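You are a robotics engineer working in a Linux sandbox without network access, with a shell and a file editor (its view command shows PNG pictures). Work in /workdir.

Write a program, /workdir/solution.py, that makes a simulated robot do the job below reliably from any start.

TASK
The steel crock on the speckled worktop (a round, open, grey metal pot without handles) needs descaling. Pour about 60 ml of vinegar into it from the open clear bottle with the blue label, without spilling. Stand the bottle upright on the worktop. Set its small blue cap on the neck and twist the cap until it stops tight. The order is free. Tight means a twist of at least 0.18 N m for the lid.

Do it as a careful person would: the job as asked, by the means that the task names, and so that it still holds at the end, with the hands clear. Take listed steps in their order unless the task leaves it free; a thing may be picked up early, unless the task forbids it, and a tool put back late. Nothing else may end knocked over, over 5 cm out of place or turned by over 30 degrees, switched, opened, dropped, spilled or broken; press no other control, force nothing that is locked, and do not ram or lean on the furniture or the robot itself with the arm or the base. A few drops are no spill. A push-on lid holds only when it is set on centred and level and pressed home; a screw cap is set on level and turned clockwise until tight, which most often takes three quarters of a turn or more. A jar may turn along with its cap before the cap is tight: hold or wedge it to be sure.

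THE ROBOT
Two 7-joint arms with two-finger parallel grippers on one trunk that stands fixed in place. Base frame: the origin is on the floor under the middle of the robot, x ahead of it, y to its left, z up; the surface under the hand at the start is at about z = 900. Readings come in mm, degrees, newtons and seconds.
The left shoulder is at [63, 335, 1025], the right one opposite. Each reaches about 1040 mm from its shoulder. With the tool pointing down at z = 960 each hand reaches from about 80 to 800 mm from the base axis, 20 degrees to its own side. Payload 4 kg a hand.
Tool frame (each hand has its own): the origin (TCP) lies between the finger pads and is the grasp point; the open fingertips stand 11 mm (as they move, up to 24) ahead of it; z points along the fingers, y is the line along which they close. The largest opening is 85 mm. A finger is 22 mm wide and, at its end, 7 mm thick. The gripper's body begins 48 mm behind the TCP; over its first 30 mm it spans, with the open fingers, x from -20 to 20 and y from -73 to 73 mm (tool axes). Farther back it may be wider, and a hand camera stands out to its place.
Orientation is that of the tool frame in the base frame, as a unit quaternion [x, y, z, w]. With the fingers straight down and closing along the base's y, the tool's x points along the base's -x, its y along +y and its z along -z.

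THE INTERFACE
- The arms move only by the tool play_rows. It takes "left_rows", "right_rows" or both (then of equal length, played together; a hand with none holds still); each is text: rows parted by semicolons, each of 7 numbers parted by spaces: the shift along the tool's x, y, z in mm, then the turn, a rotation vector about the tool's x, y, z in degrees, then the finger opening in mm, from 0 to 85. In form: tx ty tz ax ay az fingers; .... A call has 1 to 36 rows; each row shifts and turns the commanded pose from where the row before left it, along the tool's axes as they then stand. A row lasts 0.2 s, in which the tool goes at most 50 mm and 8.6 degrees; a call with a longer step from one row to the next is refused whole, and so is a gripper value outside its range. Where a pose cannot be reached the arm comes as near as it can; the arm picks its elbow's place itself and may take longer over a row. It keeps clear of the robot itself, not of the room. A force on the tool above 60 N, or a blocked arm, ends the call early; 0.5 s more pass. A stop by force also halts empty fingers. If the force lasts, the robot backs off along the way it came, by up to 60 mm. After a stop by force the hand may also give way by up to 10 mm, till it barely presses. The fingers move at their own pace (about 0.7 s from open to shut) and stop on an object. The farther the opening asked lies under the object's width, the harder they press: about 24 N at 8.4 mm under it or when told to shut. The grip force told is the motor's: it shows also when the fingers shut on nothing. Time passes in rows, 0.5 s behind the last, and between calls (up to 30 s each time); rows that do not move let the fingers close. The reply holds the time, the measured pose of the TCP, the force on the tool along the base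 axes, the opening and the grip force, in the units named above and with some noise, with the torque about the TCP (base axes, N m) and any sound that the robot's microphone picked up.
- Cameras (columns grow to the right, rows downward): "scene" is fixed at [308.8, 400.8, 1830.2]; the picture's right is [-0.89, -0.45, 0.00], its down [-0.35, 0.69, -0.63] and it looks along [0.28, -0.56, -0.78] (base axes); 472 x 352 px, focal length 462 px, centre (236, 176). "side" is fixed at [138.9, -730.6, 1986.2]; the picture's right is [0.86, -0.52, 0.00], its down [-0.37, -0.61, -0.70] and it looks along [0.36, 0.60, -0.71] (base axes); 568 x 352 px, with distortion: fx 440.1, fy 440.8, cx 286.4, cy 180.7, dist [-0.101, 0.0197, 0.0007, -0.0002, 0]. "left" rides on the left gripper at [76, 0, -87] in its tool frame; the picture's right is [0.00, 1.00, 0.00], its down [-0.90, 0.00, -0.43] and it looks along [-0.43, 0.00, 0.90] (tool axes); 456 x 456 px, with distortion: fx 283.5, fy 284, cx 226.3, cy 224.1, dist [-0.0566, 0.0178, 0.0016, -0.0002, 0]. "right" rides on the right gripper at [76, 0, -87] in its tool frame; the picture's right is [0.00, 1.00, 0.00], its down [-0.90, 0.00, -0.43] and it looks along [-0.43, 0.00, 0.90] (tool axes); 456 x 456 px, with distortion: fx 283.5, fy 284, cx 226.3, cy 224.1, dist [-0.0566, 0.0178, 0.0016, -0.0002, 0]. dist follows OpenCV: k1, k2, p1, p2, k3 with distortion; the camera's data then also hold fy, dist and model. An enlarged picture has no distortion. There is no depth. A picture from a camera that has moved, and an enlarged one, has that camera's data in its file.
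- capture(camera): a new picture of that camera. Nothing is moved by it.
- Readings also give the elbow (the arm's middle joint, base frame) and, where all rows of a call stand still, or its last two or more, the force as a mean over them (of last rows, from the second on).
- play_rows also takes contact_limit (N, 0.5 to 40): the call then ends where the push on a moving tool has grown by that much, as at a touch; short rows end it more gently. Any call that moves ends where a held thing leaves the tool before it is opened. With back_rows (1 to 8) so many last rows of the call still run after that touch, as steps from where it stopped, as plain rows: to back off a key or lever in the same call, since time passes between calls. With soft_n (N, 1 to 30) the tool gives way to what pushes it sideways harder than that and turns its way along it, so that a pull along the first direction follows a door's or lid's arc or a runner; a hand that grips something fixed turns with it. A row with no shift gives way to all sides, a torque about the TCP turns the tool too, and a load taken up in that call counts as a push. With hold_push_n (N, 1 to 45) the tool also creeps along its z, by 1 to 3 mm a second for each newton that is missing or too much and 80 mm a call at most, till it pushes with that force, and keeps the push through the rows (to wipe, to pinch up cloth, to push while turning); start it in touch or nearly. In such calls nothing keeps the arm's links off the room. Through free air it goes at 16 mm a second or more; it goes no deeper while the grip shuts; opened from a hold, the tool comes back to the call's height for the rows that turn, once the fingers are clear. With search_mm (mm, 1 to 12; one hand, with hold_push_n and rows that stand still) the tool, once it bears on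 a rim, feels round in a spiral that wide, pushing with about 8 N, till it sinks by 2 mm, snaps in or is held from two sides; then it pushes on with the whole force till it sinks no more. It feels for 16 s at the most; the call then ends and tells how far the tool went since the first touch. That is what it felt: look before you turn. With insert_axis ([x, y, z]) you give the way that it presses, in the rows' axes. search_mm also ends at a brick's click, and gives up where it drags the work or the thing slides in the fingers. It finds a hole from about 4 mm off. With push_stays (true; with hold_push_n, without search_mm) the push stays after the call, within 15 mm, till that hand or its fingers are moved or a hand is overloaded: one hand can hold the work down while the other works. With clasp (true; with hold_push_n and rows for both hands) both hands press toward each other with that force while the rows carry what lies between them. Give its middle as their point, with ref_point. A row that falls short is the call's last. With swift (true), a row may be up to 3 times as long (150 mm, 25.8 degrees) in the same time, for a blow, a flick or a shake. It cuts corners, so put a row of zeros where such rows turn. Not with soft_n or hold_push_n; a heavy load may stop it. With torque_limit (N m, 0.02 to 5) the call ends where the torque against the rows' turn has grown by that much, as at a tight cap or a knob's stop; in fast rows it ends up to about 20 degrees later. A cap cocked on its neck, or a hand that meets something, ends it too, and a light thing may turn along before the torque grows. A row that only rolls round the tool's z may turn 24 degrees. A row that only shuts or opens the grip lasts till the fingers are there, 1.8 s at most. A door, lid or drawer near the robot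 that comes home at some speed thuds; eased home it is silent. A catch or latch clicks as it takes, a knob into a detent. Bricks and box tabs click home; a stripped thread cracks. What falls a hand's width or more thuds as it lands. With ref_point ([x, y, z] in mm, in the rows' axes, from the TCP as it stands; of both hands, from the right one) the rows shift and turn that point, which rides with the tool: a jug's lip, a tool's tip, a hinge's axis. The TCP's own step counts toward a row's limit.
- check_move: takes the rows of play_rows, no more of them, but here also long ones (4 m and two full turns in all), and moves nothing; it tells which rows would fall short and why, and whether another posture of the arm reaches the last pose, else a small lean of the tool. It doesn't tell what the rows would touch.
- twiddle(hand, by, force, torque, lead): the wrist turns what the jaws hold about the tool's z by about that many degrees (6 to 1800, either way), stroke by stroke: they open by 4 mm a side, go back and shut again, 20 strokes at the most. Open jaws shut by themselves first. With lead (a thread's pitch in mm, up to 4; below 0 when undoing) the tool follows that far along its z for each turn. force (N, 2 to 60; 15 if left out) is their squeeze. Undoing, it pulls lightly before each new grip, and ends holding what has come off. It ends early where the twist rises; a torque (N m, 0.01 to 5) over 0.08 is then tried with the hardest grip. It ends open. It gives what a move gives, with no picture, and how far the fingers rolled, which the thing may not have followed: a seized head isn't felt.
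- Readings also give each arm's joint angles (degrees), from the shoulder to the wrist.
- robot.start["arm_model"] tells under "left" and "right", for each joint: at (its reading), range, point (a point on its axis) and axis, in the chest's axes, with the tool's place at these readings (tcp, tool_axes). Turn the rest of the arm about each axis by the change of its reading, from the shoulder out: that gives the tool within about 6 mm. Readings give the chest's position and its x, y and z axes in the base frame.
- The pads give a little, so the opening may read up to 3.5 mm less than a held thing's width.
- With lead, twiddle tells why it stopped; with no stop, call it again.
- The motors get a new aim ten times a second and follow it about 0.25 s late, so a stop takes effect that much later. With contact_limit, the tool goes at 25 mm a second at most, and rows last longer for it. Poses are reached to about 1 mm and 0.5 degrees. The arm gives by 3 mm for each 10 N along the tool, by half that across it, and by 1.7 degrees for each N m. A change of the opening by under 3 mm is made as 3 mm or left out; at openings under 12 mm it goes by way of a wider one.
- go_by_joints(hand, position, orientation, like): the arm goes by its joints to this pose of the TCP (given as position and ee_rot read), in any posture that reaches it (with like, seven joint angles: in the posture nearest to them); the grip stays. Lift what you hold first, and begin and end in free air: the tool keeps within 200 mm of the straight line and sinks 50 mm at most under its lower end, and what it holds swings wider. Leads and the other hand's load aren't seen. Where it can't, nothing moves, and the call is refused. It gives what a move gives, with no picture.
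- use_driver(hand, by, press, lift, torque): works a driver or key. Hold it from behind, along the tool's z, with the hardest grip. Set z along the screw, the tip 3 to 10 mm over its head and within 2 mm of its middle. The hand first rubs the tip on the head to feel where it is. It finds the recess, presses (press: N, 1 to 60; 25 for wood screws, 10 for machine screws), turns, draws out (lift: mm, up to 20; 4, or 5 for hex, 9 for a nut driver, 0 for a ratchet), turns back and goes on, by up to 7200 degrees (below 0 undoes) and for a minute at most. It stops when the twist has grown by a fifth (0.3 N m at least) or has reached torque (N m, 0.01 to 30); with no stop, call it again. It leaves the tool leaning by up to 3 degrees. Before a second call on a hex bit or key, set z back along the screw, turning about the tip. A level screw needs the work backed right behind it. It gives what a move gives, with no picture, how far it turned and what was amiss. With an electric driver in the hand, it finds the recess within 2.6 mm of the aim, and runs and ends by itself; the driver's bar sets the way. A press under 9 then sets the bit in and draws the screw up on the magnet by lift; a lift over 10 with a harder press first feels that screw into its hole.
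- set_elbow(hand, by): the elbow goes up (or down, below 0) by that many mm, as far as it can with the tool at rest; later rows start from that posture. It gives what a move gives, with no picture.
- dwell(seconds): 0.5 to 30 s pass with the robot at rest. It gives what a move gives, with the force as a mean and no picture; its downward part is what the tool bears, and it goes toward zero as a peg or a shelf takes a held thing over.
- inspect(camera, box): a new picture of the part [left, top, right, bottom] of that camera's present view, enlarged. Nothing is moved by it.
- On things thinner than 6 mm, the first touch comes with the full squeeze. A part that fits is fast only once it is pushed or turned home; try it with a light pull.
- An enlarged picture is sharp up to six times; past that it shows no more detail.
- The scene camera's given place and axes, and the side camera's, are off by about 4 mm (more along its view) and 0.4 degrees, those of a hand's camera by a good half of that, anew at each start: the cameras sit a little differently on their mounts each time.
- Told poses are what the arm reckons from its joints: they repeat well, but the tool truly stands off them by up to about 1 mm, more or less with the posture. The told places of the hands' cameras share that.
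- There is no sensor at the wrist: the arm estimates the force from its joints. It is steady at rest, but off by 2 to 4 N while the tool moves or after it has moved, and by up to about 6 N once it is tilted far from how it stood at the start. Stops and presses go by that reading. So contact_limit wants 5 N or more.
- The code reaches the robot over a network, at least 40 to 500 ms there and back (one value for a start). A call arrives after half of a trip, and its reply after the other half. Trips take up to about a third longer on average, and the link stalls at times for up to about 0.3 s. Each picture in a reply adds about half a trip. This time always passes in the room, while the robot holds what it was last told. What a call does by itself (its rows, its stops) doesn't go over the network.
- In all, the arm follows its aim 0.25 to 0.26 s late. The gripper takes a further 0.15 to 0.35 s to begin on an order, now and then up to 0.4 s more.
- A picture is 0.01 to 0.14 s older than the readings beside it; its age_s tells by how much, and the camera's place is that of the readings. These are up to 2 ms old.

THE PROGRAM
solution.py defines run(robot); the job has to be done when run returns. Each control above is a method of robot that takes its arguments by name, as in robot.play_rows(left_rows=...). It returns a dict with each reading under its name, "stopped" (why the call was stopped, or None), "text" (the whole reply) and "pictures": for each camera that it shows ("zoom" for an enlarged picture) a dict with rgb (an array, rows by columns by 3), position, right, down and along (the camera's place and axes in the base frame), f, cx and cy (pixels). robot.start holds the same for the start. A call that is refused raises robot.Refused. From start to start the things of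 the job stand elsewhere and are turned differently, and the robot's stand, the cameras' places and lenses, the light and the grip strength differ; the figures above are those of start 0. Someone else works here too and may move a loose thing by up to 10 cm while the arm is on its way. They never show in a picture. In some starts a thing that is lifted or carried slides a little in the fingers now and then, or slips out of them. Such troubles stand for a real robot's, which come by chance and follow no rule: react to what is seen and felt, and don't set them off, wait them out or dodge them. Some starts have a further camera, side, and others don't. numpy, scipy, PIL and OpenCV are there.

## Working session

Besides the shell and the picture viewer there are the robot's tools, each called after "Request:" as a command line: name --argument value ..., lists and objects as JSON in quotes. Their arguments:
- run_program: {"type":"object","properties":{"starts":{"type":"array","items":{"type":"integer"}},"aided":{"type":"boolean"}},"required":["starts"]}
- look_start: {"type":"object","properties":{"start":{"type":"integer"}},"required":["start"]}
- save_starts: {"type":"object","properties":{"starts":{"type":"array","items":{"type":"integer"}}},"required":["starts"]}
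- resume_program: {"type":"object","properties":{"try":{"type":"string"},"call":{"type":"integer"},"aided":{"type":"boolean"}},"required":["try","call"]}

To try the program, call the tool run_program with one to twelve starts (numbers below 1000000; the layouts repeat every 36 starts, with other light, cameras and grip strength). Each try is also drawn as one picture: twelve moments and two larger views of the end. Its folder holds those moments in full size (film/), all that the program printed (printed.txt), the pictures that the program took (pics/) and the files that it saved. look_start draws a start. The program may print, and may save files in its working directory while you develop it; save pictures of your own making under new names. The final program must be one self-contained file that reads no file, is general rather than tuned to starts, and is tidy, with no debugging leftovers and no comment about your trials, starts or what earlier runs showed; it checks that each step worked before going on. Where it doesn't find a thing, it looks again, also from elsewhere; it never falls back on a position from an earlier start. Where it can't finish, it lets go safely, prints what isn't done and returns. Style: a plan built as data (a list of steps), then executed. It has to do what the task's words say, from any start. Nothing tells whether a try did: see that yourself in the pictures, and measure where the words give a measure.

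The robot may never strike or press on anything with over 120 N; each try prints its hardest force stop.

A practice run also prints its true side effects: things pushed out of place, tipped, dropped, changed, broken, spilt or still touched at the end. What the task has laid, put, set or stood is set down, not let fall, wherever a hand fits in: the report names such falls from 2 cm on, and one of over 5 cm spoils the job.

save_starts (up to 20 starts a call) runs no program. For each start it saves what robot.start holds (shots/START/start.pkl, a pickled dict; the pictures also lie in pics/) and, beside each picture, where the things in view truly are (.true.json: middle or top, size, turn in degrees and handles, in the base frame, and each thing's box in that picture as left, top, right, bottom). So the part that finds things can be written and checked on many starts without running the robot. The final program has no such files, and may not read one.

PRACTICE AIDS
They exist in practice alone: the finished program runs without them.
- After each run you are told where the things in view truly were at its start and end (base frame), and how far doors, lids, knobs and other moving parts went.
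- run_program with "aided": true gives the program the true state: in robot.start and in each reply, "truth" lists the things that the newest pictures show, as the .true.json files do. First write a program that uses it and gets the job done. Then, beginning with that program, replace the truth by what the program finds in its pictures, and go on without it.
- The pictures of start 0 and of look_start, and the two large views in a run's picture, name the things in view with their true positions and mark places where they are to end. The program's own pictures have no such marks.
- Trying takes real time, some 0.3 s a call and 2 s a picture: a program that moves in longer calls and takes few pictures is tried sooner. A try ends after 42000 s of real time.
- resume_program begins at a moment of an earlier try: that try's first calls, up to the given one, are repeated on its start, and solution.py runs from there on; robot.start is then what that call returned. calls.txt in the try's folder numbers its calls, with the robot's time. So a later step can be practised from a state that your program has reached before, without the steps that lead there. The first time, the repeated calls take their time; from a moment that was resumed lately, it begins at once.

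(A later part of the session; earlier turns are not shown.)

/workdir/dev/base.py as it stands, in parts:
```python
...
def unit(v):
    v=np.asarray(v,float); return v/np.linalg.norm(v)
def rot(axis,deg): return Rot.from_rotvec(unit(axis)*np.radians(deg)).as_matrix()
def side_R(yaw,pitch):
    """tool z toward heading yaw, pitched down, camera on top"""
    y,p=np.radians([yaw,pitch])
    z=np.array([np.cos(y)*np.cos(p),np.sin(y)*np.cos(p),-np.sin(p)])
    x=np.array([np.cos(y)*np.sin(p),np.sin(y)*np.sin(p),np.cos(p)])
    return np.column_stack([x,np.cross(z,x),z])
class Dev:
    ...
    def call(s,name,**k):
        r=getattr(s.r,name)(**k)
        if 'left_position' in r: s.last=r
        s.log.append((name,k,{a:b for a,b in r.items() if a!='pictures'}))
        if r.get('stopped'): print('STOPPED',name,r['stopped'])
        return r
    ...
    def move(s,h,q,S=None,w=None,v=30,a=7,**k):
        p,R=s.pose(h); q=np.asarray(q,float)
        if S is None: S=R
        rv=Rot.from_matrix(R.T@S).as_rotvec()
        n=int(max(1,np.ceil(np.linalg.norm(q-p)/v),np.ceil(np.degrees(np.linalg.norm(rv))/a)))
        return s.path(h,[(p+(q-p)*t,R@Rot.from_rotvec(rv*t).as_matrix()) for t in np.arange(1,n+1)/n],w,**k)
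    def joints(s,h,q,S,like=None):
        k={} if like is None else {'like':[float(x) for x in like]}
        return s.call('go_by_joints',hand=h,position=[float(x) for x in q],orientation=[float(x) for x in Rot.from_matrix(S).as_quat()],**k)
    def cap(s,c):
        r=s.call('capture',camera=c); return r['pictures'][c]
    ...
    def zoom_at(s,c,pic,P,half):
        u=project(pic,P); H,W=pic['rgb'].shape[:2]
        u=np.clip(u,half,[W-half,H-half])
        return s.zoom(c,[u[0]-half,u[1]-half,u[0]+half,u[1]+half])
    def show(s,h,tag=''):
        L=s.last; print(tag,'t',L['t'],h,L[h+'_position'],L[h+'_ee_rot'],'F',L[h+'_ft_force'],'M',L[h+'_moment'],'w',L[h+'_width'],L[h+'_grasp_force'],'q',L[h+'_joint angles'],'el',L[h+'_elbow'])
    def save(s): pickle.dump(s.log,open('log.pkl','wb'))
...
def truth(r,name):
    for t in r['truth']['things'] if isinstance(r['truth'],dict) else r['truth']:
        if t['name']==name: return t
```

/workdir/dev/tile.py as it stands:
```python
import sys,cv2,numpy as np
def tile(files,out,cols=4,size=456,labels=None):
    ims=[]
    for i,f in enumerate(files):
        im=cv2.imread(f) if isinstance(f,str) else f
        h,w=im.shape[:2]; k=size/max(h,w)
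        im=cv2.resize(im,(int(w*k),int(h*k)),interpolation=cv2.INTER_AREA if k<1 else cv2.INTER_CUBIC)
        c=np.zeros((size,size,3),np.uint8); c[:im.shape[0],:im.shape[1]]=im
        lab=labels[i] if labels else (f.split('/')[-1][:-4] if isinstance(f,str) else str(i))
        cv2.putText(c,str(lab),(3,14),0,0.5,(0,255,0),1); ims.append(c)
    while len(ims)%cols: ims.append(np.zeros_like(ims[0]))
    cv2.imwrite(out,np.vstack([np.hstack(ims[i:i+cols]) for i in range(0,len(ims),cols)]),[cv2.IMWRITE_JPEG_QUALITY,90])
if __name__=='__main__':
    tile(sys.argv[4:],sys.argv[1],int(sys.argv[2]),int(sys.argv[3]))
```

View /workdir/v/a.jpg

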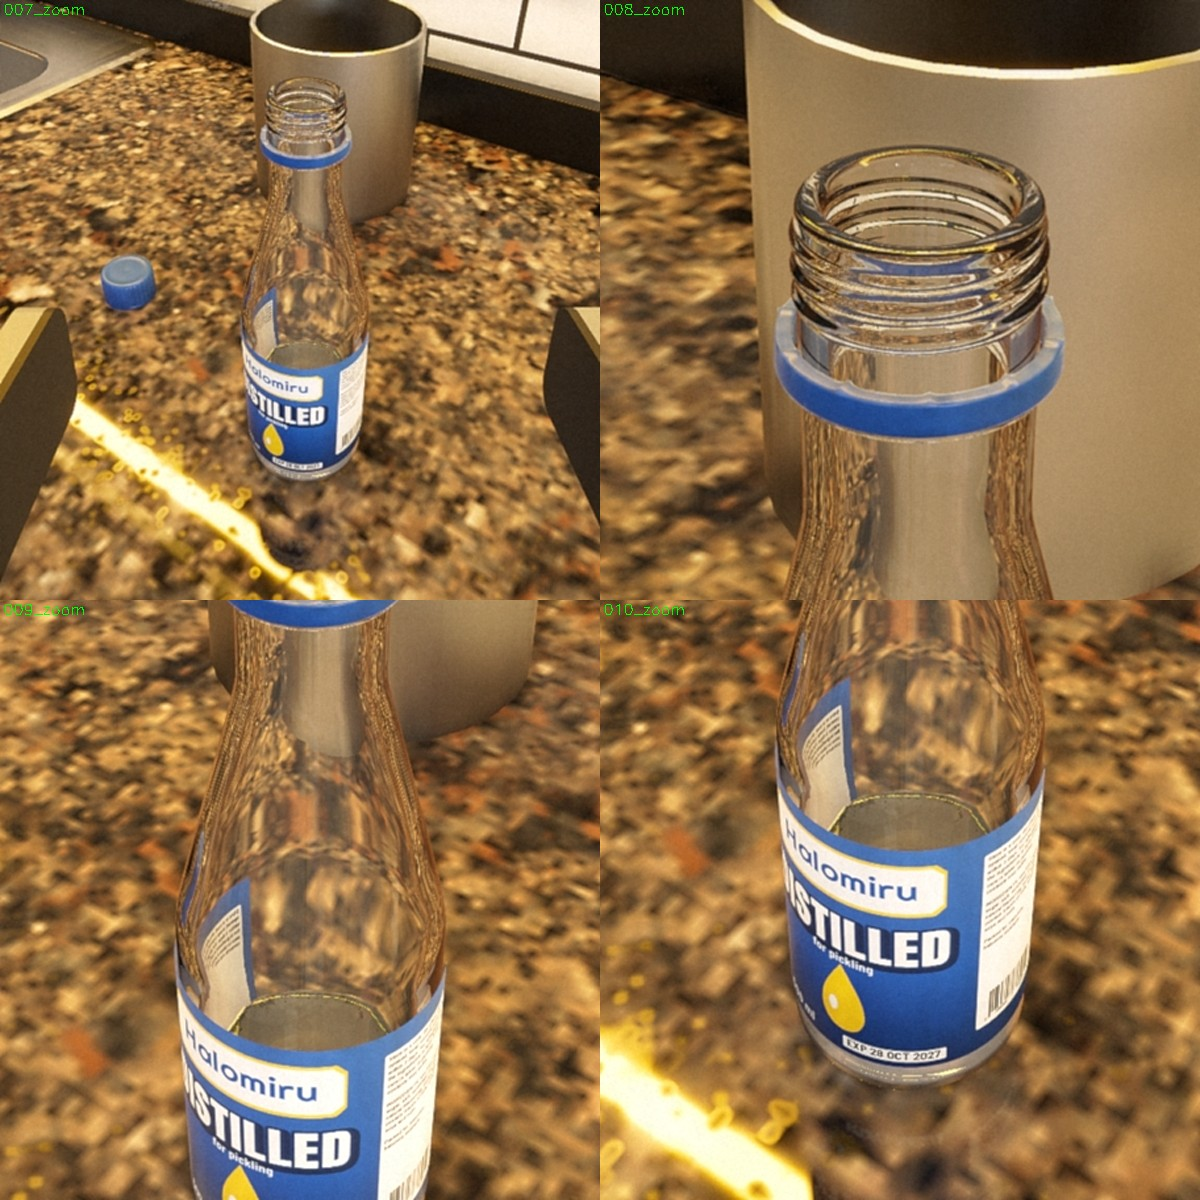

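```bash
cd /workdir
cat > dev/kin.py <<'E'
def axis_rot(axis,ang):
    K=np.array([[0,-axis[2],axis[1]],[axis[2],0,-axis[0]],[-axis[1],axis[0],0]])
    return np.eye(3)+np.sin(ang)[:,None,None]*K+(1-np.cos(ang))[:,None,None]*(K@K)
class Kin:
    def __init__(s,start,hand):
        m=start['arm_model'][hand]; C=np.array(start['chest axes']).T; o=np.array(start['chest position'])
        s.axis=np.array([unit(C@a) for a in m['axis']]); s.point=np.array(m['point'])@C.T+o
        s.at=np.array(m['at']); s.lo,s.hi=np.array(m['range']).T
        s.tcp=C@m['tcp']+o; s.R=Rot.from_matrix(C@np.array(m['tool_axes']).T).as_matrix()
    def fk(s,q):
        q=np.radians(np.atleast_2d(q)-s.at); n=len(q)
        R=np.tile(np.eye(3),(n,1,1)); t=np.zeros((n,3)); A=[];P=[]
        for i in range(7):
            A.append(R@s.axis[i]); P.append(R@s.point[i]+t)
            R=R@axis_rot(s.axis[i],q[:,i]); t=P[-1]-R@s.point[i]
        return R@s.tcp+t,R@s.R,np.stack(A,1),np.stack(P,1)
    def ik(s,q,p,R,iters=3,clip=True):
        q=np.atleast_2d(q).astype(float)
        for i in range(iters+1):
            tp,tR,A,P=s.fk(q)
            e=np.hstack([(p-tp)/300,Rot.from_matrix(R@tR.transpose(0,2,1)).as_rotvec()])
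            if i==iters: break
            J=np.concatenate([np.cross(A,tp[:,None]-P)/300,A],2)
            dq=(J@np.linalg.solve(J.transpose(0,2,1)@J+1e-4*np.eye(6),e[...,None]))[...,0]
            dq/=np.maximum(1,np.abs(dq).max(1,keepdims=True)/0.5)
            q=q+np.degrees(dq)
            q=np.clip(q,s.lo,s.hi) if clip else (q+180)%360-180
        return q,np.linalg.norm(e,axis=1)*300,P
    def margin(s,q): return np.minimum(q-s.lo,s.hi-q).min(-1)
    def postures(s,p,R,n=300,seed=0):
        q=np.random.default_rng(seed).uniform(s.lo,s.hi,(n,7))
        q,e,P=s.ik(q,p,R,30,False); ok=(e<0.5)&(s.margin(q)>0)
        return q[ok],P[ok]
def interp(a,b,v=30,da=7):
    (p,R),(q,S)=a,b
    rv=Rot.from_matrix(R.T@S).as_rotvec()
    n=int(max(1,np.ceil(np.linalg.norm(q-p)/v),np.ceil(np.degrees(np.linalg.norm(rv))/da)))
    return [(p+(q-p)*t,R@Rot.from_rotvec(rv*t).as_matrix()) for t in np.arange(1,n+1)/n]
def best_posture(k,poses,up=1100):
    q0,P=k.postures(*poses[0]); q=q0; m=k.margin(q); z=P[:,3,2]
    for a,b in zip(poses,poses[1:]):
        for p,R in interp(a,b):
            q,e,P=k.ik(q,p,R,2); m=np.minimum(m,k.margin(q)-e); z=np.minimum(z,P[:,3,2])
    if not len(q0): return None,-99,None
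    sc=np.minimum(m,25)+np.minimum(z-1300,0)*0.05
    i=np.argmax(sc); return q0[i],m[i],z[i]
E
cat > dev/t1.py <<'E'
exec(open('dev/base.py').read()); exec(open('dev/kin.py').read())
np.set_printoptions(precision=1,suppress=True,linewidth=200)
st=pickle.load(open('shots/25/start.pkl','rb'))
k=Kin(st,'right')
print(k.fk([-48.2, -2.5, -33.3, 137.9, -114.5, 56.2, 139.0])[0],[502.9, -199.3, 1165.1])
print(k.fk([-59.8, 19.5, -56.9, 145.0, -134.9, 51.5, 175.4])[0],[504.7, -199.6, 1095.4])
k=Kin(st,'left')
B=np.array([608,-126,900.]);C=np.array([807,-13,1025.])
for yaw in(-20,-45,-70):
    S=side_R(yaw,10); g=B+[0,0,65]
    T=S@rot([0,0,1],-95); 
    b=T@np.array([np.cos(np.radians(10)),0,-np.sin(np.radians(10))])
    pp=C+[0,0,40]-b*121
    t=time.time()
    print(yaw,b,best_posture(k,[(g-S[:,2]*100+[0,0,150],S),(g-S[:,2]*100,S),(g,S),(g+[0,0,100],S),(pp,S),(pp,T)]),time.time()-t)
E
python3 dev/t1.py
```

```text
[[ 502.6 -199.5 1164.9]] [502.9, -199.3, 1165.1]
[[ 504.7 -199.9 1095.3]] [504.7, -199.6, 1095.4]
-20 [ 0.2  1.  -0.1] (array([ 73.3,  20.7,  14.7, 117.5, -56.2, -47. ,  31.1]), np.float64(21.132627346304904), np.float64(1297.8339770462162)) 0.11936712265014648
-45 [ 0.6  0.8 -0.1] (array([ 33.7,  15.8,   1.1, 125. ,  18.4, -42.1, -12. ]), np.float64(12.785057297744046), np.float64(1304.0703599534831)) 0.1204686164855957
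-70 [ 0.9  0.5 -0.1] (array([ 17.2,  26.5,   9.3, 106.9,  74.4, -65. , -47.1]), np.float64(28.146466189133868), np.float64(1293.86294020657)) 0.11978745460510254
```

```bash
cd /workdir; cat >> dev/kin.py <<'E'
CAM=np.array([76.,0,-87]); CAMR=np.column_stack([[0,1,0],[-.9032,0,-.4292],[-.4292,0,.9032]])
def look_pose(target,yaw,pitch,dist,flip):
    S=side_R(yaw,pitch); along=S[:,2]; down=-S[:,0]*(-1 if flip else 1)
    R=np.column_stack([np.cross(down,along),down,along])@CAMR.T
    R=Rot.from_matrix(R).as_matrix()
    return np.asarray(target,float)-along*dist-R@CAM,R
E
cat > dev/e2.py <<'E'
def run(robot):
    d=Dev(robot); kl=Kin(robot.start,'left'); kr=Kin(robot.start,'right')
    B=np.array(truth(robot.start,'condiment bottle')['centre'])*[1,1,0]+[0,0,900]
    C=np.array(truth(robot.start,'steel crock')['centre'])*[1,1,0]+[0,0,1025]
    S=side_R(-60,10); g=B+[0,0,65]; bt=np.array([np.cos(np.radians(10)),0,-np.sin(np.radians(10))])
    def pour(phi):
        T=S@rot([0,0,1],-phi); b=T@bt; th=np.degrees(np.arccos(b[2]))
        u=unit(b*[1,1,0]+S[:,1]*-1e-6); n=unit(np.cross(np.cross([0,0,1],u),b))
        lip=C-u*15+[0,0,np.interp(th,[0,50,70,90],[210,75,35,25])]
        return lip-b*121-n*12,T
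    pre=g-S[:,2]*100
    q,m,_=best_posture(kl,[(pre+[0,0,150],S),(pre,S),(g,S),(g+[0,0,100],S),pour(50),pour(95)]); print(q,m)
    O=look_pose(C+[-30,-20,20],110,35,270,True)
    qr,m,_=best_posture(kr,[O]); print(qr,m,O)
    d.joints('left',pre+[0,0,150],S,q); d.show('left')
    d.move('left',pre); p=d.cap('left'); d.zoom_at('left',p,B+[0,0,60],70)
    d.move('left',g,v=15); d.show('left')
    d.move('left',g,w=0); d.show('left'); d.cap('left')
    d.call('dwell',seconds=2); d.show('left','dw')
    d.move('left',g+[0,0,160],v=15); d.show('left')
    d.call('dwell',seconds=2); d.show('left','dw')
    d.joints('right',*O,qr); d.show('right')
    po=d.cap('right'); d.zoom_at('right',po,C,100)
    d.move('left',*pour(40),v=15,a=4); d.show('left')
    d.cap('left'); d.cap('right')
    for phi in [50,60,66,70,73,76,78,80,82,84,86,88,90]:
        r=d.move('left',*pour(phi),v=10,a=3); d.show('left',phi)
        print([ (k,v) for k,v in r.items() if not k.startswith(('left_','right_','chest','text','truth'))])
        d.zoom_at('right',po,C+[-30,-20,20],110)
        for i in range(2):
            r=d.call('dwell',seconds=2); print('   ',[ (k,v) for k,v in r.items() if not k.startswith(('left_e','left_j','left_p','right_','chest','text','truth'))])
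        d.cap('left')
    print(r['truth'])
    d.save()
E
cat dev/base.py dev/kin.py dev/e2.py > solution.py
```

```text
(no output)
```

Request:
run_program --starts '[25]' --aided true

```text
start 25: the program crashed; ended at 25 s after 11 calls; force stops 0; side effects: vinegar is still touched; picture: runs/005_start25/film.png
truly, at the start (base frame, mm): condiment bottle middle [608.0, -126.0, 993.0], turned -87.0 degrees; steel crock middle [807.0, -13.0, 962.0], turned -152.0 degrees; right kitchen unit worktop top [630.0, -518.0, 900.0], turned -90.0 degrees; lid middle [630.0, 20.0, 909.0], turned -90.0 degrees
truly, at the end (base frame, mm): condiment bottle middle [609.0, -125.0, 1152.0], turned -83.0 degrees; steel crock middle [807.0, -13.0, 962.0], turned -152.0 degrees; right kitchen unit worktop top [630.0, -518.0, 900.0], turned -90.0 degrees; lid middle [630.0, 20.0, 909.0], turned -90.0 degrees; tumbler middle [730.0, -103.0, 1558.0], turned 172.0 degrees; tumbler middle [730.0, -191.0, 1558.0], turned 11.0 degrees; dishwasher program dial middle [333.0, -105.0, 777.0], turned to 0.0 degrees (shut 0.0, open 240.0)
truly, parts that move: dishwasher program dial turns from 0 (shut) to 240 (open) degrees: 0 at the start, 0 to 0 on the way, 0 at the end
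7055457  20.97722129  -3.18134987 116.48478704  58.38442155
 -51.06499369 -35.03984788] 21.973132867200317
None -99 (array([ 815.34997605, -138.36569323, 1161.72674082]), array([[ 2.97434992e-01, -9.39692621e-01, -1.68849649e-01],
       [-8.17195925e-01, -3.42020143e-01,  4.63910597e-01],
       [-4.93683346e-01, -2.22044605e-16, -8.69641739e-01]]))
 t 9.8 left [559.0, -40.7, 1132.5] [0.663, -0.382, 0.558, 0.321] F [-1.5, 2.1, 1.2] M [0.07, 0.1, -0.04] w 85.2 0.1 q [11.8, 21.2, -6.7, 116.5, 57.9, -50.0, -33.9] el [209.0, 303.9, 1417.0]
 t 14.5 left [607.9, -126.2, 965.6] [0.663, -0.382, 0.558, 0.321] F [-1.6, 3.4, 0.5] M [0.04, 0.24, -0.05] w 85.2 0.0 q [22.1, 48.3, -5.5, 108.0, 39.3, -58.5, -11.6] el [352.9, 217.2, 1305.1]
 t 16.5 left [607.7, -126.3, 964.6] [0.663, -0.382, 0.557, 0.321] F [-1.2, 3.2, 0.7] M [0.12, 0.1, -0.18] w 51.9 31.9 q [22.1, 48.4, -5.5, 108.1, 39.2, -58.6, -11.5] el [353.0, 216.8, 1304.0]
dw t 19.5 left [607.6, -126.3, 964.6] [0.663, -0.382, 0.558, 0.321] F [-1.2, 3.1, 0.5] M [-0.02, 0.09, -0.17] w 51.9 31.6 q [22.1, 48.4, -5.5, 108.1, 39.2, -58.6, -11.5] el [353.1, 217.0, 1305.1]
 t 22.4 left [608.7, -124.9, 1125.6] [0.663, -0.382, 0.557, 0.321] F [-2.4, 3.6, -4.4] M [0.01, 0.04, -0.08] w 51.6 31.0 q [19.7, 30.0, -8.6, 102.6, 52.3, -40.9, -33.1] el [259.0, 265.0, 1390.1]
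dw t 25.1 left [608.5, -125.3, 1125.3] [0.663, -0.382, 0.557, 0.321] F [-2.3, 3.8, -4.4] M [0.04, 0.1, -0.07] w 51.6 30.9 q [19.7, 30.1, -8.6, 102.6, 52.2, -41.0, -33.0] el [258.9, 264.1, 1389.1]
Traceback (most recent call last):
  File "solution.py", line 139, in run
    d.joints('right',*O,qr); d.show('right')
    ~~~~~~~~^^^^^^^^^^^^^^^
  File "solution.py", line 44, in joints
    return s.call('go_by_joints',hand=h,position=[float(x) for x in q],orientation=[float(x) for x in Rot.from_matrix(S).as_quat()],**k)
           ~~~~~~^^^^^^^^^^^^^^^^^^^^^^^^^^^^^^^^^^^^^^^^^^^^^^^^^^^^^^^^^^^^^^^^^^^^^^^^^^^^^^^^^^^^^^^^^^^^^^^^^^^^^^^^^^^^^^^^^^^^^^^
  File "solution.py", line 21, in call
    r=getattr(s.r,name)(**k)
Refused: it found no way there; nothing moved
```

```bash
cd /workdir; python3 dev/tile.py v/a.jpg 3 456 runs/005_start25/pics/0{0[1-9],1?}_*.png; cat > dev/t1.py <<'E'
exec(open('dev/base.py').read()); exec(open('dev/kin.py').read())
np.set_printoptions(precision=1,suppress=True,linewidth=200)
st=pickle.load(open('shots/25/start.pkl','rb'))
k=Kin(st,'right')
C=np.array([807,-13,1025.])
for yaw in(50,70,90,110):
  for pitch in (25,40,55):
    for flip in(0,1):
        O=look_pose(C+[-30,-20,20],yaw,pitch,270,flip)
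        q,m,z=best_posture(k,[O])
        if q is not None: print(yaw,pitch,flip,O[0],q,round(m),k.fk(q)[3][0,5])
E
python3 dev/t1.py
```

```text
50 25 0 [ 676.  -153.4 1083.7] [   8.7   40.4   24.8  111.8 -123.1   87.8  146.1] 29 [ 477.  -390.4 1081.4]
50 25 1 [ 693.  -133.1 1140.5] [  37.    36.4   64.3   67.5  -69.7   80.4 -108.5] 37 [ 566.1 -284.2 1378.9]
50 40 0 [ 685.9 -141.6 1123.1] [  35.8   40.6   66.3  103.6 -116.    88.2  116.1] 29 [ 493.3 -371.  1200.8]
50 40 1 [ 711.7 -110.8 1171.1] [  17.1   44.3   25.3   22.7  -35.8   95.9 -141.1] 21 [ 629.  -209.5 1452.5]
50 55 0 [ 702.  -122.4 1157.1] [146.9 -30.2 130.9  85.9 -35.3  32.3  71. ] 28 [ 528.9 -328.7 1309.7]
70 25 0 [ 723.3 -180.7 1083.7] [-12.3  52.3   3.7  77.5 -96.   88.  129.7] 29 [ 617.3 -471.5 1081.3]
70 25 1 [ 732.3 -155.8 1140.5] [  6.   44.9  23.4  36.  124.8 -90.9  73.6] 26 [ 664.9 -341.  1379.2]
70 40 0 [ 728.5 -166.2 1123.1] [-27.9  48.2 -33.4  69.4 -58.1  61.5 105.6] 56 [ 626.  -447.7 1200.8]
70 55 0 [ 737.1 -142.7 1157.1] [-22.3  46.1 -39.9  54.  -30.4  63.9  76.9] 52 [ 645.  -395.7 1309.7][ WARN:0@0.027] global loadsave.cpp:275 findDecoder imread_('runs/005_start25/pics/01?_*.png'): can't open/read file: check file path/integrity
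Traceback (most recent call last):
  File "/workdir/dev/tile.py", line 14, in <module>
    tile(sys.argv[4:],sys.argv[1],int(sys.argv[2]),int(sys.argv[3]))
    ~~~~^^^^^^^^^^^^^^^^^^^^^^^^^^^^^^^^^^^^^^^^^^^^^^^^^^^^^^^^^^^^
  File "/workdir/dev/tile.py", line 6, in tile
    h,w=im.shape[:2]; k=size/max(h,w)
        ^^^^^^^^
AttributeError: 'NoneType' object has no attribute 'shape'
```

View /workdir/v/a.jpg

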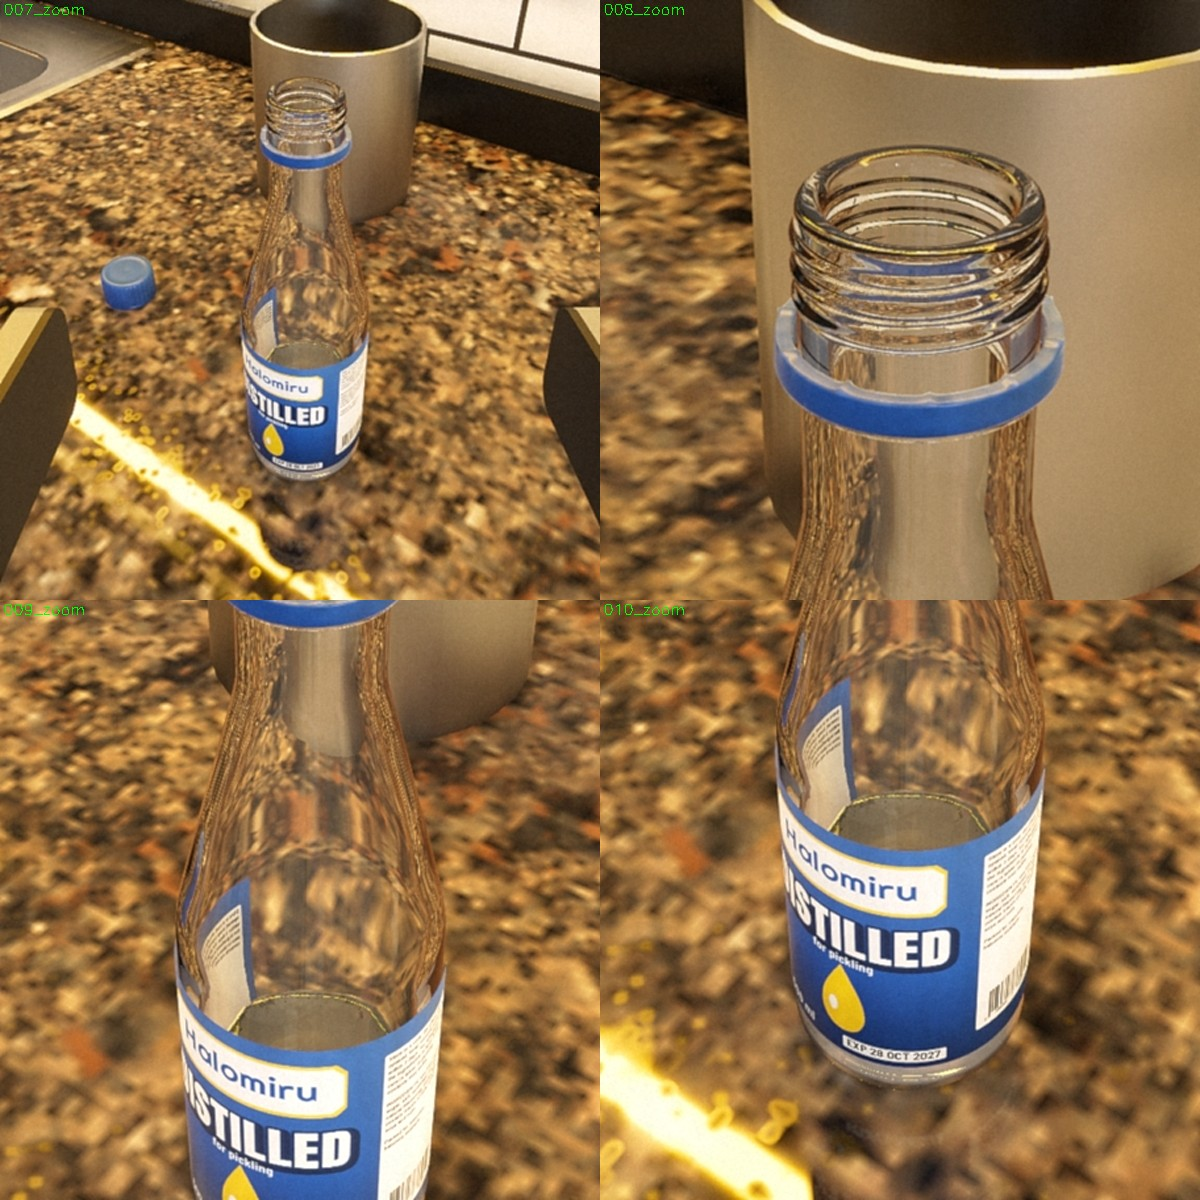

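```bash
cd /workdir; sed -i 's/110,35,270,True/70,40,270,False/' dev/e2.py; cat dev/base.py dev/kin.py dev/e2.py > solution.py
```

```text
(no output)
```

Request:
run_program --starts '[25]' --aided true

```text
start 25: the program ran to its end; ended at 124 s after 81 calls; force stops 0; side effects: vinegar tipped; vinegar is still touched; picture: runs/006_start25/film.png
truly, at the start (base frame, mm): condiment bottle middle [608.0, -126.0, 993.0], turned -87.0 degrees; steel crock middle [807.0, -13.0, 962.0], turned -152.0 degrees; right kitchen unit worktop top [630.0, -518.0, 900.0], turned -90.0 degrees; lid middle [630.0, 20.0, 909.0], turned -90.0 degrees
truly, at the end (base frame, mm): condiment bottle middle [653.0, -142.0, 1057.0], turned -53.0 degrees; steel crock middle [807.0, -13.0, 962.0], turned -152.0 degrees; right kitchen unit worktop top [630.0, -518.0, 900.0], turned -90.0 degrees; lid middle [630.0, 20.0, 909.0], turned -90.0 degrees; plate middle [790.0, -500.0, 911.0], turned -90.0 degrees; tumbler middle [730.0, -191.0, 1558.0], turned 11.0 degrees; whisk middle [892.0, -555.0, 1231.0], turned -90.0 degrees; tumbler middle [730.0, -103.0, 1558.0], turned 172.0 degrees; tumbler middle [730.0, -15.0, 1558.0], turned 112.0 degrees
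truly, parts that move: dishwasher program dial turns from 0 (shut) to 240 (open) degrees: 0 at the start, 0 to 0 on the way, 0 at the end
of", [360.0, -280.0]), ('pictures', {})]
    [('stopped', None), ('t', 114.5), ('left_ft_force', [-1.6, 2.1, -3.7]), ('left_mean force', [-1.58, 2.08, -3.7]), ('left_moment', [0.25, -0.12, -0.06]), ('left_width', 25.5), ('left_grasp_force', 31.7), ('pictures', {})]
    [('stopped', None), ('t', 117.2), ('left_ft_force', [-1.6, 2.1, -3.7]), ('left_mean force', [-1.58, 2.09, -3.69]), ('left_moment', [0.25, -0.11, -0.06]), ('left_width', 25.5), ('left_grasp_force', 31.8), ('pictures', {})]
90 t 118.3 left [702.3, -100.0, 1059.8] [0.74, 0.196, 0.169, 0.621] F [-1.8, 3.4, -4.5] M [0.22, -0.16, -0.14] w 25.5 31.7 q [1.5, 47.6, -29.3, 89.3, 63.1, -34.1, -116.5] el [369.1, 327.9, 1311.0]
[('stopped', None), ('t', 118.3), ("left joints allow a turn about the tool's z of", [360.0, -270.0]), ('pictures', {})]
    [('stopped', None), ('t', 121.3), ('left_ft_force', [-1.7, 3.3, -4.6]), ('left_mean force', [-1.7, 3.34, -4.61]), ('left_moment', [0.21, -0.17, -0.14]), ('left_width', 25.5), ('left_grasp_force', 31.5), ('pictures', {})]
    [('stopped', None), ('t', 124.0), ('left_ft_force', [-1.6, 3.3, -4.6]), ('left_mean force', [-1.69, 3.34, -4.6]), ('left_moment', [0.21, -0.15, -0.15]), ('left_width', 25.5), ('left_grasp_force', 32.4), ('pictures', {})]
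[{'name': 'condiment bottle', 'centre': [653.0, -142.0, 1057.0], 'size': [53.0, 53.0, 186.0], 'yaw': -53.0, 'tilt': 88, 'foot_top_z': [1021.0, 1092.0]}, {'name': 'steel crock', 'centre': [807.0, -13.0, 962.0], 'size': [116.0, 116.0, 125.0], 'yaw': -152.0, 'tilt': 0, 'foot_top_z': [900.0, 1025.0]}, {'name': 'right kitchen unit worktop', 'top': [630.0, -518.0, 900.0], 'size': [1536.0, 596.0], 'yaw': -90.0}, {'name': 'lid', 'centre': [630.0, 20.0, 909.0], 'size': [32.0, 32.0, 18.0], 'yaw': -90.0, 'tilt': 0, 'foot_top_z': [900.0, 918.0]}, {'name': 'plate', 'centre': [790.0, -500.0, 911.0], 'size': [216.0, 205.0, 22.0], 'yaw': -90.0, 'tilt': 0, 'foot_top_z': [900.0, 922.0]}, {'name': 'tumbler', 'centre': [730.0, -191.0, 1558.0], 'size': [74.0, 70.0, 95.0], 'yaw': 11.0, 'tilt': 0, 'foot_top_z': [1510.0, 1605.0]}, {'name': 'whisk', 'centre': [892.0, -555.0, 1231.0], 'size': [38.0, 33.0, 322.0], 'yaw': -90.0, 'tilt': 0, 'foot_top_z': [1070.0, 1392.0]}, {'name': 'tumbler', 'centre': [730.0, -103.0, 1558.0], 'size': [74.0, 70.0, 95.0], 'yaw': 172.0, 'tilt': 0, 'foot_top_z': [1510.0, 1605.0]}, {'name': 'tumbler', 'centre': [730.0, -15.0, 1558.0], 'size': [74.0, 70.0, 95.0], 'yaw': 112.0, 'tilt': 0, 'foot_top_z': [1510.0, 1605.0]}]
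```

```bash
cd /workdir; cat > dev/showlog.py <<'E'
import pickle,sys
L=pickle.load(open(sys.argv[1]+'/log.pkl','rb')); h=sys.argv[2]
known={'stopped','text','t','truth','chest position','chest axes'}
for i,(n,k,r) in enumerate(L):
    if n in('capture','inspect') and len(sys.argv)<4: continue
    ex={a:b for a,b in r.items() if a not in known and not a.startswith(('left_','right_')) and 'joints allow' not in a}
    b=[(t['centre'],t['tilt']) for t in r.get('truth',[]) if 'bottle' in t['name']]
    print(i+1,n[:5],r.get('t'),r.get(h+'_position'),r.get(h+'_mean force',r.get(h+'_ft_force')),r.get(h+'_moment'),r.get(h+'_width'),b,r['stopped'] or '',ex or '')
E
python3 dev/showlog.py runs/006_start25 left; ls runs/006_start25/pics/*.png | xargs -n1 basename | tr '\n' ' '
```

```text
1 go_by 9.8 [558.5, -40.6, 1131.9] [-1.6, 2.2, 1.0] [0.04, 0.07, -0.09] 85.2 [([608.0, -126.0, 993.0], 0)]  
2 play_ 11.7 [559.2, -41.2, 982.1] [-1.3, 4.0, 1.4] [0.08, 0.25, -0.18] 85.2 [([608.0, -126.0, 993.0], 0)]  
5 play_ 14.3 [608.3, -125.7, 965.4] [-1.4, 3.9, -0.1] [0.01, 0.2, -0.04] 85.2 [([608.0, -126.0, 993.0], 0)]  
6 play_ 16.5 [608.2, -125.6, 965.8] [-1.3, 3.7, 0.1] [-0.01, 0.13, 0.0] 51.9 [([608.0, -126.0, 993.0], 0)]  
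8 dwell 19.5 [608.1, -125.6, 965.8] [-1.4, 3.81, 0.28] [0.01, 0.19, -0.03] 51.9 [([608.0, -126.0, 993.0], 0)]  
9 play_ 21.3 [608.3, -126.2, 1046.0] [-1.3, 2.7, 0.4] [-0.08, 0.05, -0.2] 30.9 [([608.0, -126.0, 993.0], 0)] stopped in row 6 (left hand): the held thing left the tool; the commanded pose is now the measured one {'stopped in row 6 (left hand)': 'the held thing left the tool; the commanded pose is now the measured one'}
10 dwell 24.0 [608.2, -126.3, 1046.0] [-1.38, 2.06, 0.71] [0.07, 0.06, -0.16] 30.9 [([608.0, -126.0, 993.0], 0)]  
11 go_by 28.4 [608.1, -126.2, 1046.0] [-1.8, 2.8, 0.8] [0.21, 0.13, -0.11] 30.9 [([608.0, -126.0, 993.0], 0)]  
14 play_ 31.9 [723.4, -68.9, 1041.3] [-3.1, 2.1, -0.3] [0.02, -0.24, 0.1] 25.5 [([690.0, -91.0, 991.0], 39)]  
17 play_ 34.8 [712.7, -77.5, 1033.7] [-1.3, 2.9, 0.2] [0.3, -0.11, -0.12] 25.5 [([673.0, -105.0, 991.0], 48)]  
19 dwell 37.7 [712.7, -77.6, 1033.5] [-1.23, 2.84, 0.22] [0.3, -0.1, -0.12] 25.5 [([673.0, -105.0, 991.0], 48)]  
20 dwell 40.4 [712.7, -77.6, 1033.5] [-1.25, 2.83, 0.21] [0.29, -0.11, -0.11] 25.5 [([673.0, -105.0, 991.0], 48)]  
22 play_ 42.2 [705.7, -85.9, 1030.4] [-1.3, 2.3, 1.1] [0.38, -0.14, -0.13] 25.5 [([661.0, -118.0, 997.0], 59)]  
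24 dwell 45.2 [705.6, -86.0, 1030.4] [-1.29, 2.25, 1.08] [0.39, -0.13, -0.12] 25.5 [([661.0, -118.0, 997.0], 59)]  
25 dwell 47.9 [705.6, -86.0, 1030.4] [-1.3, 2.26, 1.07] [0.38, -0.12, -0.13] 25.5 [([661.0, -118.0, 997.0], 59)]  
27 play_ 49.3 [702.7, -90.2, 1029.9] [-1.9, 3.5, 0.8] [0.29, -0.1, -0.08] 25.5 [([656.0, -125.0, 1002.0], 64)]  
29 dwell 52.2 [702.8, -90.2, 1029.8] [-1.83, 3.26, 0.76] [0.29, -0.09, -0.09] 25.5 [([656.0, -125.0, 1002.0], 64)]  
30 dwell 54.9 [702.8, -90.2, 1029.9] [-1.83, 3.25, 0.78] [0.29, -0.09, -0.09] 25.5 [([656.0, -125.0, 1002.0], 64)]  
32 play_ 56.3 [701.2, -92.9, 1029.0] [-2.5, 1.6, 0.9] [0.26, -0.11, 0.07] 25.5 [([653.0, -130.0, 1005.0], 69)]  
34 dwell 59.3 [701.3, -92.9, 1029.3] [-2.45, 1.62, 0.89] [0.27, -0.11, 0.07] 25.5 [([653.0, -130.0, 1006.0], 69)]  
35 dwell 62.0 [701.3, -92.9, 1029.3] [-2.46, 1.61, 0.9] [0.27, -0.1, 0.07] 25.5 [([653.0, -130.0, 1006.0], 69)]  
37 play_ 63.1 [701.3, -93.9, 1033.1] [-2.0, 3.3, 1.1] [0.44, -0.11, -0.1] 25.5 [([652.0, -131.0, 1012.0], 71)]  
39 dwell 66.1 [701.1, -94.1, 1033.4] [-1.63, 3.53, 1.27] [0.33, -0.05, -0.14] 25.5 [([652.0, -131.0, 1013.0], 71)]  
40 dwell 68.8 [701.1, -94.1, 1033.4] [-1.62, 3.53, 1.27] [0.32, -0.05, -0.16] 25.5 [([652.0, -131.0, 1012.0], 71)]  
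42 play_ 70.2 [700.3, -95.2, 1036.4] [-2.4, 2.7, 0.8] [0.26, -0.02, 0.11] 25.5 [([651.0, -134.0, 1019.0], 74)]  
44 dwell 73.2 [700.5, -95.2, 1036.2] [-2.32, 2.69, 0.77] [0.26, -0.03, 0.11] 25.5 [([651.0, -134.0, 1019.0], 74)]  
45 dwell 75.9 [700.5, -95.2, 1036.2] [-2.33, 2.67, 0.75] [0.25, -0.02, 0.11] 25.5 [([651.0, -134.0, 1019.0], 74)]  
47 play_ 77.0 [700.0, -96.8, 1040.5] [-1.9, 2.9, 0.1] [0.28, -0.21, -0.06] 25.5 [([650.0, -136.0, 1025.0], 77)]  
49 dwell 80.0 [699.9, -96.7, 1040.4] [-2.14, 2.86, -0.07] [0.27, -0.19, -0.04] 25.5 [([650.0, -135.0, 1025.0], 77)]  
50 dwell 82.8 [699.9, -96.7, 1040.4] [-2.15, 2.86, -0.06] [0.26, -0.19, -0.05] 25.5 [([650.0, -135.0, 1025.0], 77)]  
52 play_ 84.1 [700.0, -97.0, 1044.7] [-2.3, 2.8, -3.1] [0.31, -0.15, 0.03] 25.5 [([650.0, -136.0, 1031.0], 78)]  
54 dwell 87.0 [700.4, -97.1, 1043.9] [-2.77, 3.45, -3.42] [0.45, -0.23, 0.05] 25.5 [([651.0, -136.0, 1030.0], 78)]  
55 dwell 89.7 [700.5, -97.1, 1043.9] [-2.78, 3.45, -3.42] [0.46, -0.23, 0.04] 25.5 [([651.0, -136.0, 1030.0], 78)]  
57 play_ 90.9 [700.5, -97.9, 1047.4] [-1.4, 2.8, -4.1] [0.25, -0.15, -0.05] 25.5 [([651.0, -138.0, 1036.0], 80)]  
59 dwell 93.9 [700.5, -97.9, 1047.0] [-1.36, 2.82, -4.09] [0.25, -0.16, -0.05] 25.5 [([651.0, -138.0, 1036.0], 80)]  
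60 dwell 96.6 [700.5, -98.0, 1047.0] [-1.35, 2.81, -4.08] [0.25, -0.15, -0.07] 25.5 [([651.0, -138.0, 1036.0], 80)]  
62 play_ 97.8 [700.5, -99.1, 1049.7] [-1.5, 2.8, -5.1] [0.19, -0.07, -0.06] 25.5 [([650.0, -139.0, 1041.0], 82)]  
64 dwell 100.8 [700.6, -99.0, 1049.6] [-1.57, 3.01, -4.89] [0.18, -0.06, -0.07] 25.5 [([651.0, -139.0, 1040.0], 82)]  
65 dwell 103.5 [700.6, -99.0, 1049.6] [-1.56, 3.01, -4.9] [0.18, -0.06, -0.07] 25.5 [([651.0, -139.0, 1040.0], 82)]  
67 play_ 104.6 [701.0, -98.9, 1052.7] [-2.3, 2.5, -4.3] [0.3, -0.11, -0.04] 25.5 [([651.0, -140.0, 1046.0], 84)]  
69 dwell 107.6 [701.2, -98.9, 1052.8] [-2.28, 2.65, -4.32] [0.23, -0.15, -0.03] 25.5 [([651.0, -140.0, 1046.0], 84)]  
70 dwell 110.3 [701.2, -98.9, 1052.8] [-2.28, 2.66, -4.33] [0.24, -0.15, -0.04] 25.5 [([651.0, -140.0, 1046.0], 84)]  
72 play_ 111.5 [702.1, -99.3, 1055.1] [-2.1, 2.6, -4.0] [0.19, -0.22, -0.07] 25.5 [([652.0, -140.0, 1050.0], 86)]  
74 dwell 114.5 [702.2, -99.9, 1055.9] [-1.58, 2.08, -3.7] [0.25, -0.12, -0.06] 25.5 [([652.0, -141.0, 1051.0], 86)]  
75 dwell 117.2 [702.2, -99.8, 1055.8] [-1.58, 2.09, -3.69] [0.25, -0.11, -0.06] 25.5 [([652.0, -141.0, 1051.0], 86)]  
77 play_ 118.3 [702.3, -100.0, 1059.8] [-1.8, 3.4, -4.5] [0.22, -0.16, -0.14] 25.5 [([653.0, -142.0, 1057.0], 88)]  
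79 dwell 121.3 [702.3, -100.0, 1059.5] [-1.7, 3.34, -4.61] [0.21, -0.17, -0.14] 25.5 [([653.0, -142.0, 1057.0], 88)]  
80 dwell 124.0 [702.3, -100.0, 1059.5] [-1.69, 3.34, -4.6] [0.21, -0.15, -0.15] 25.5 [([653.0, -142.0, 1057.0], 88)]  
000_left.png 000_right.png 000_scene.png 000_side.png 004_left.png 005_zoom.png 009_left.png 015_right.png 016_zoom.png 019_left.png 020_right.png 022_zoom.png 026_left.png 028_zoom.png 032_left.png 034_zoom.png 038_left.png 040_zoom.png 044_left.png 046_zoom.png 050_left.png 052_zoom.png 056_left.png 058_zoom.png 062_left.png 064_zoom.png 068_left.png 070_zoom.png 074_left.png 076_zoom.png 080_left.png 082_zoom.png 086_left.png 088_zoom.png 092_left.png 094_zoom.png 098_left.png 
```

```bash
cd /workdir/runs/006_start25/pics; python3 /workdir/dev/tile.py /workdir/v/a.jpg 4 456 004_left.png 005_zoom.png 009_left.png 015_right.png 016_zoom.png 058_zoom.png 070_zoom.png 076_zoom.png 082_zoom.png 088_zoom.png 094_zoom.png 098_left.png
```

```text
(no output)
```

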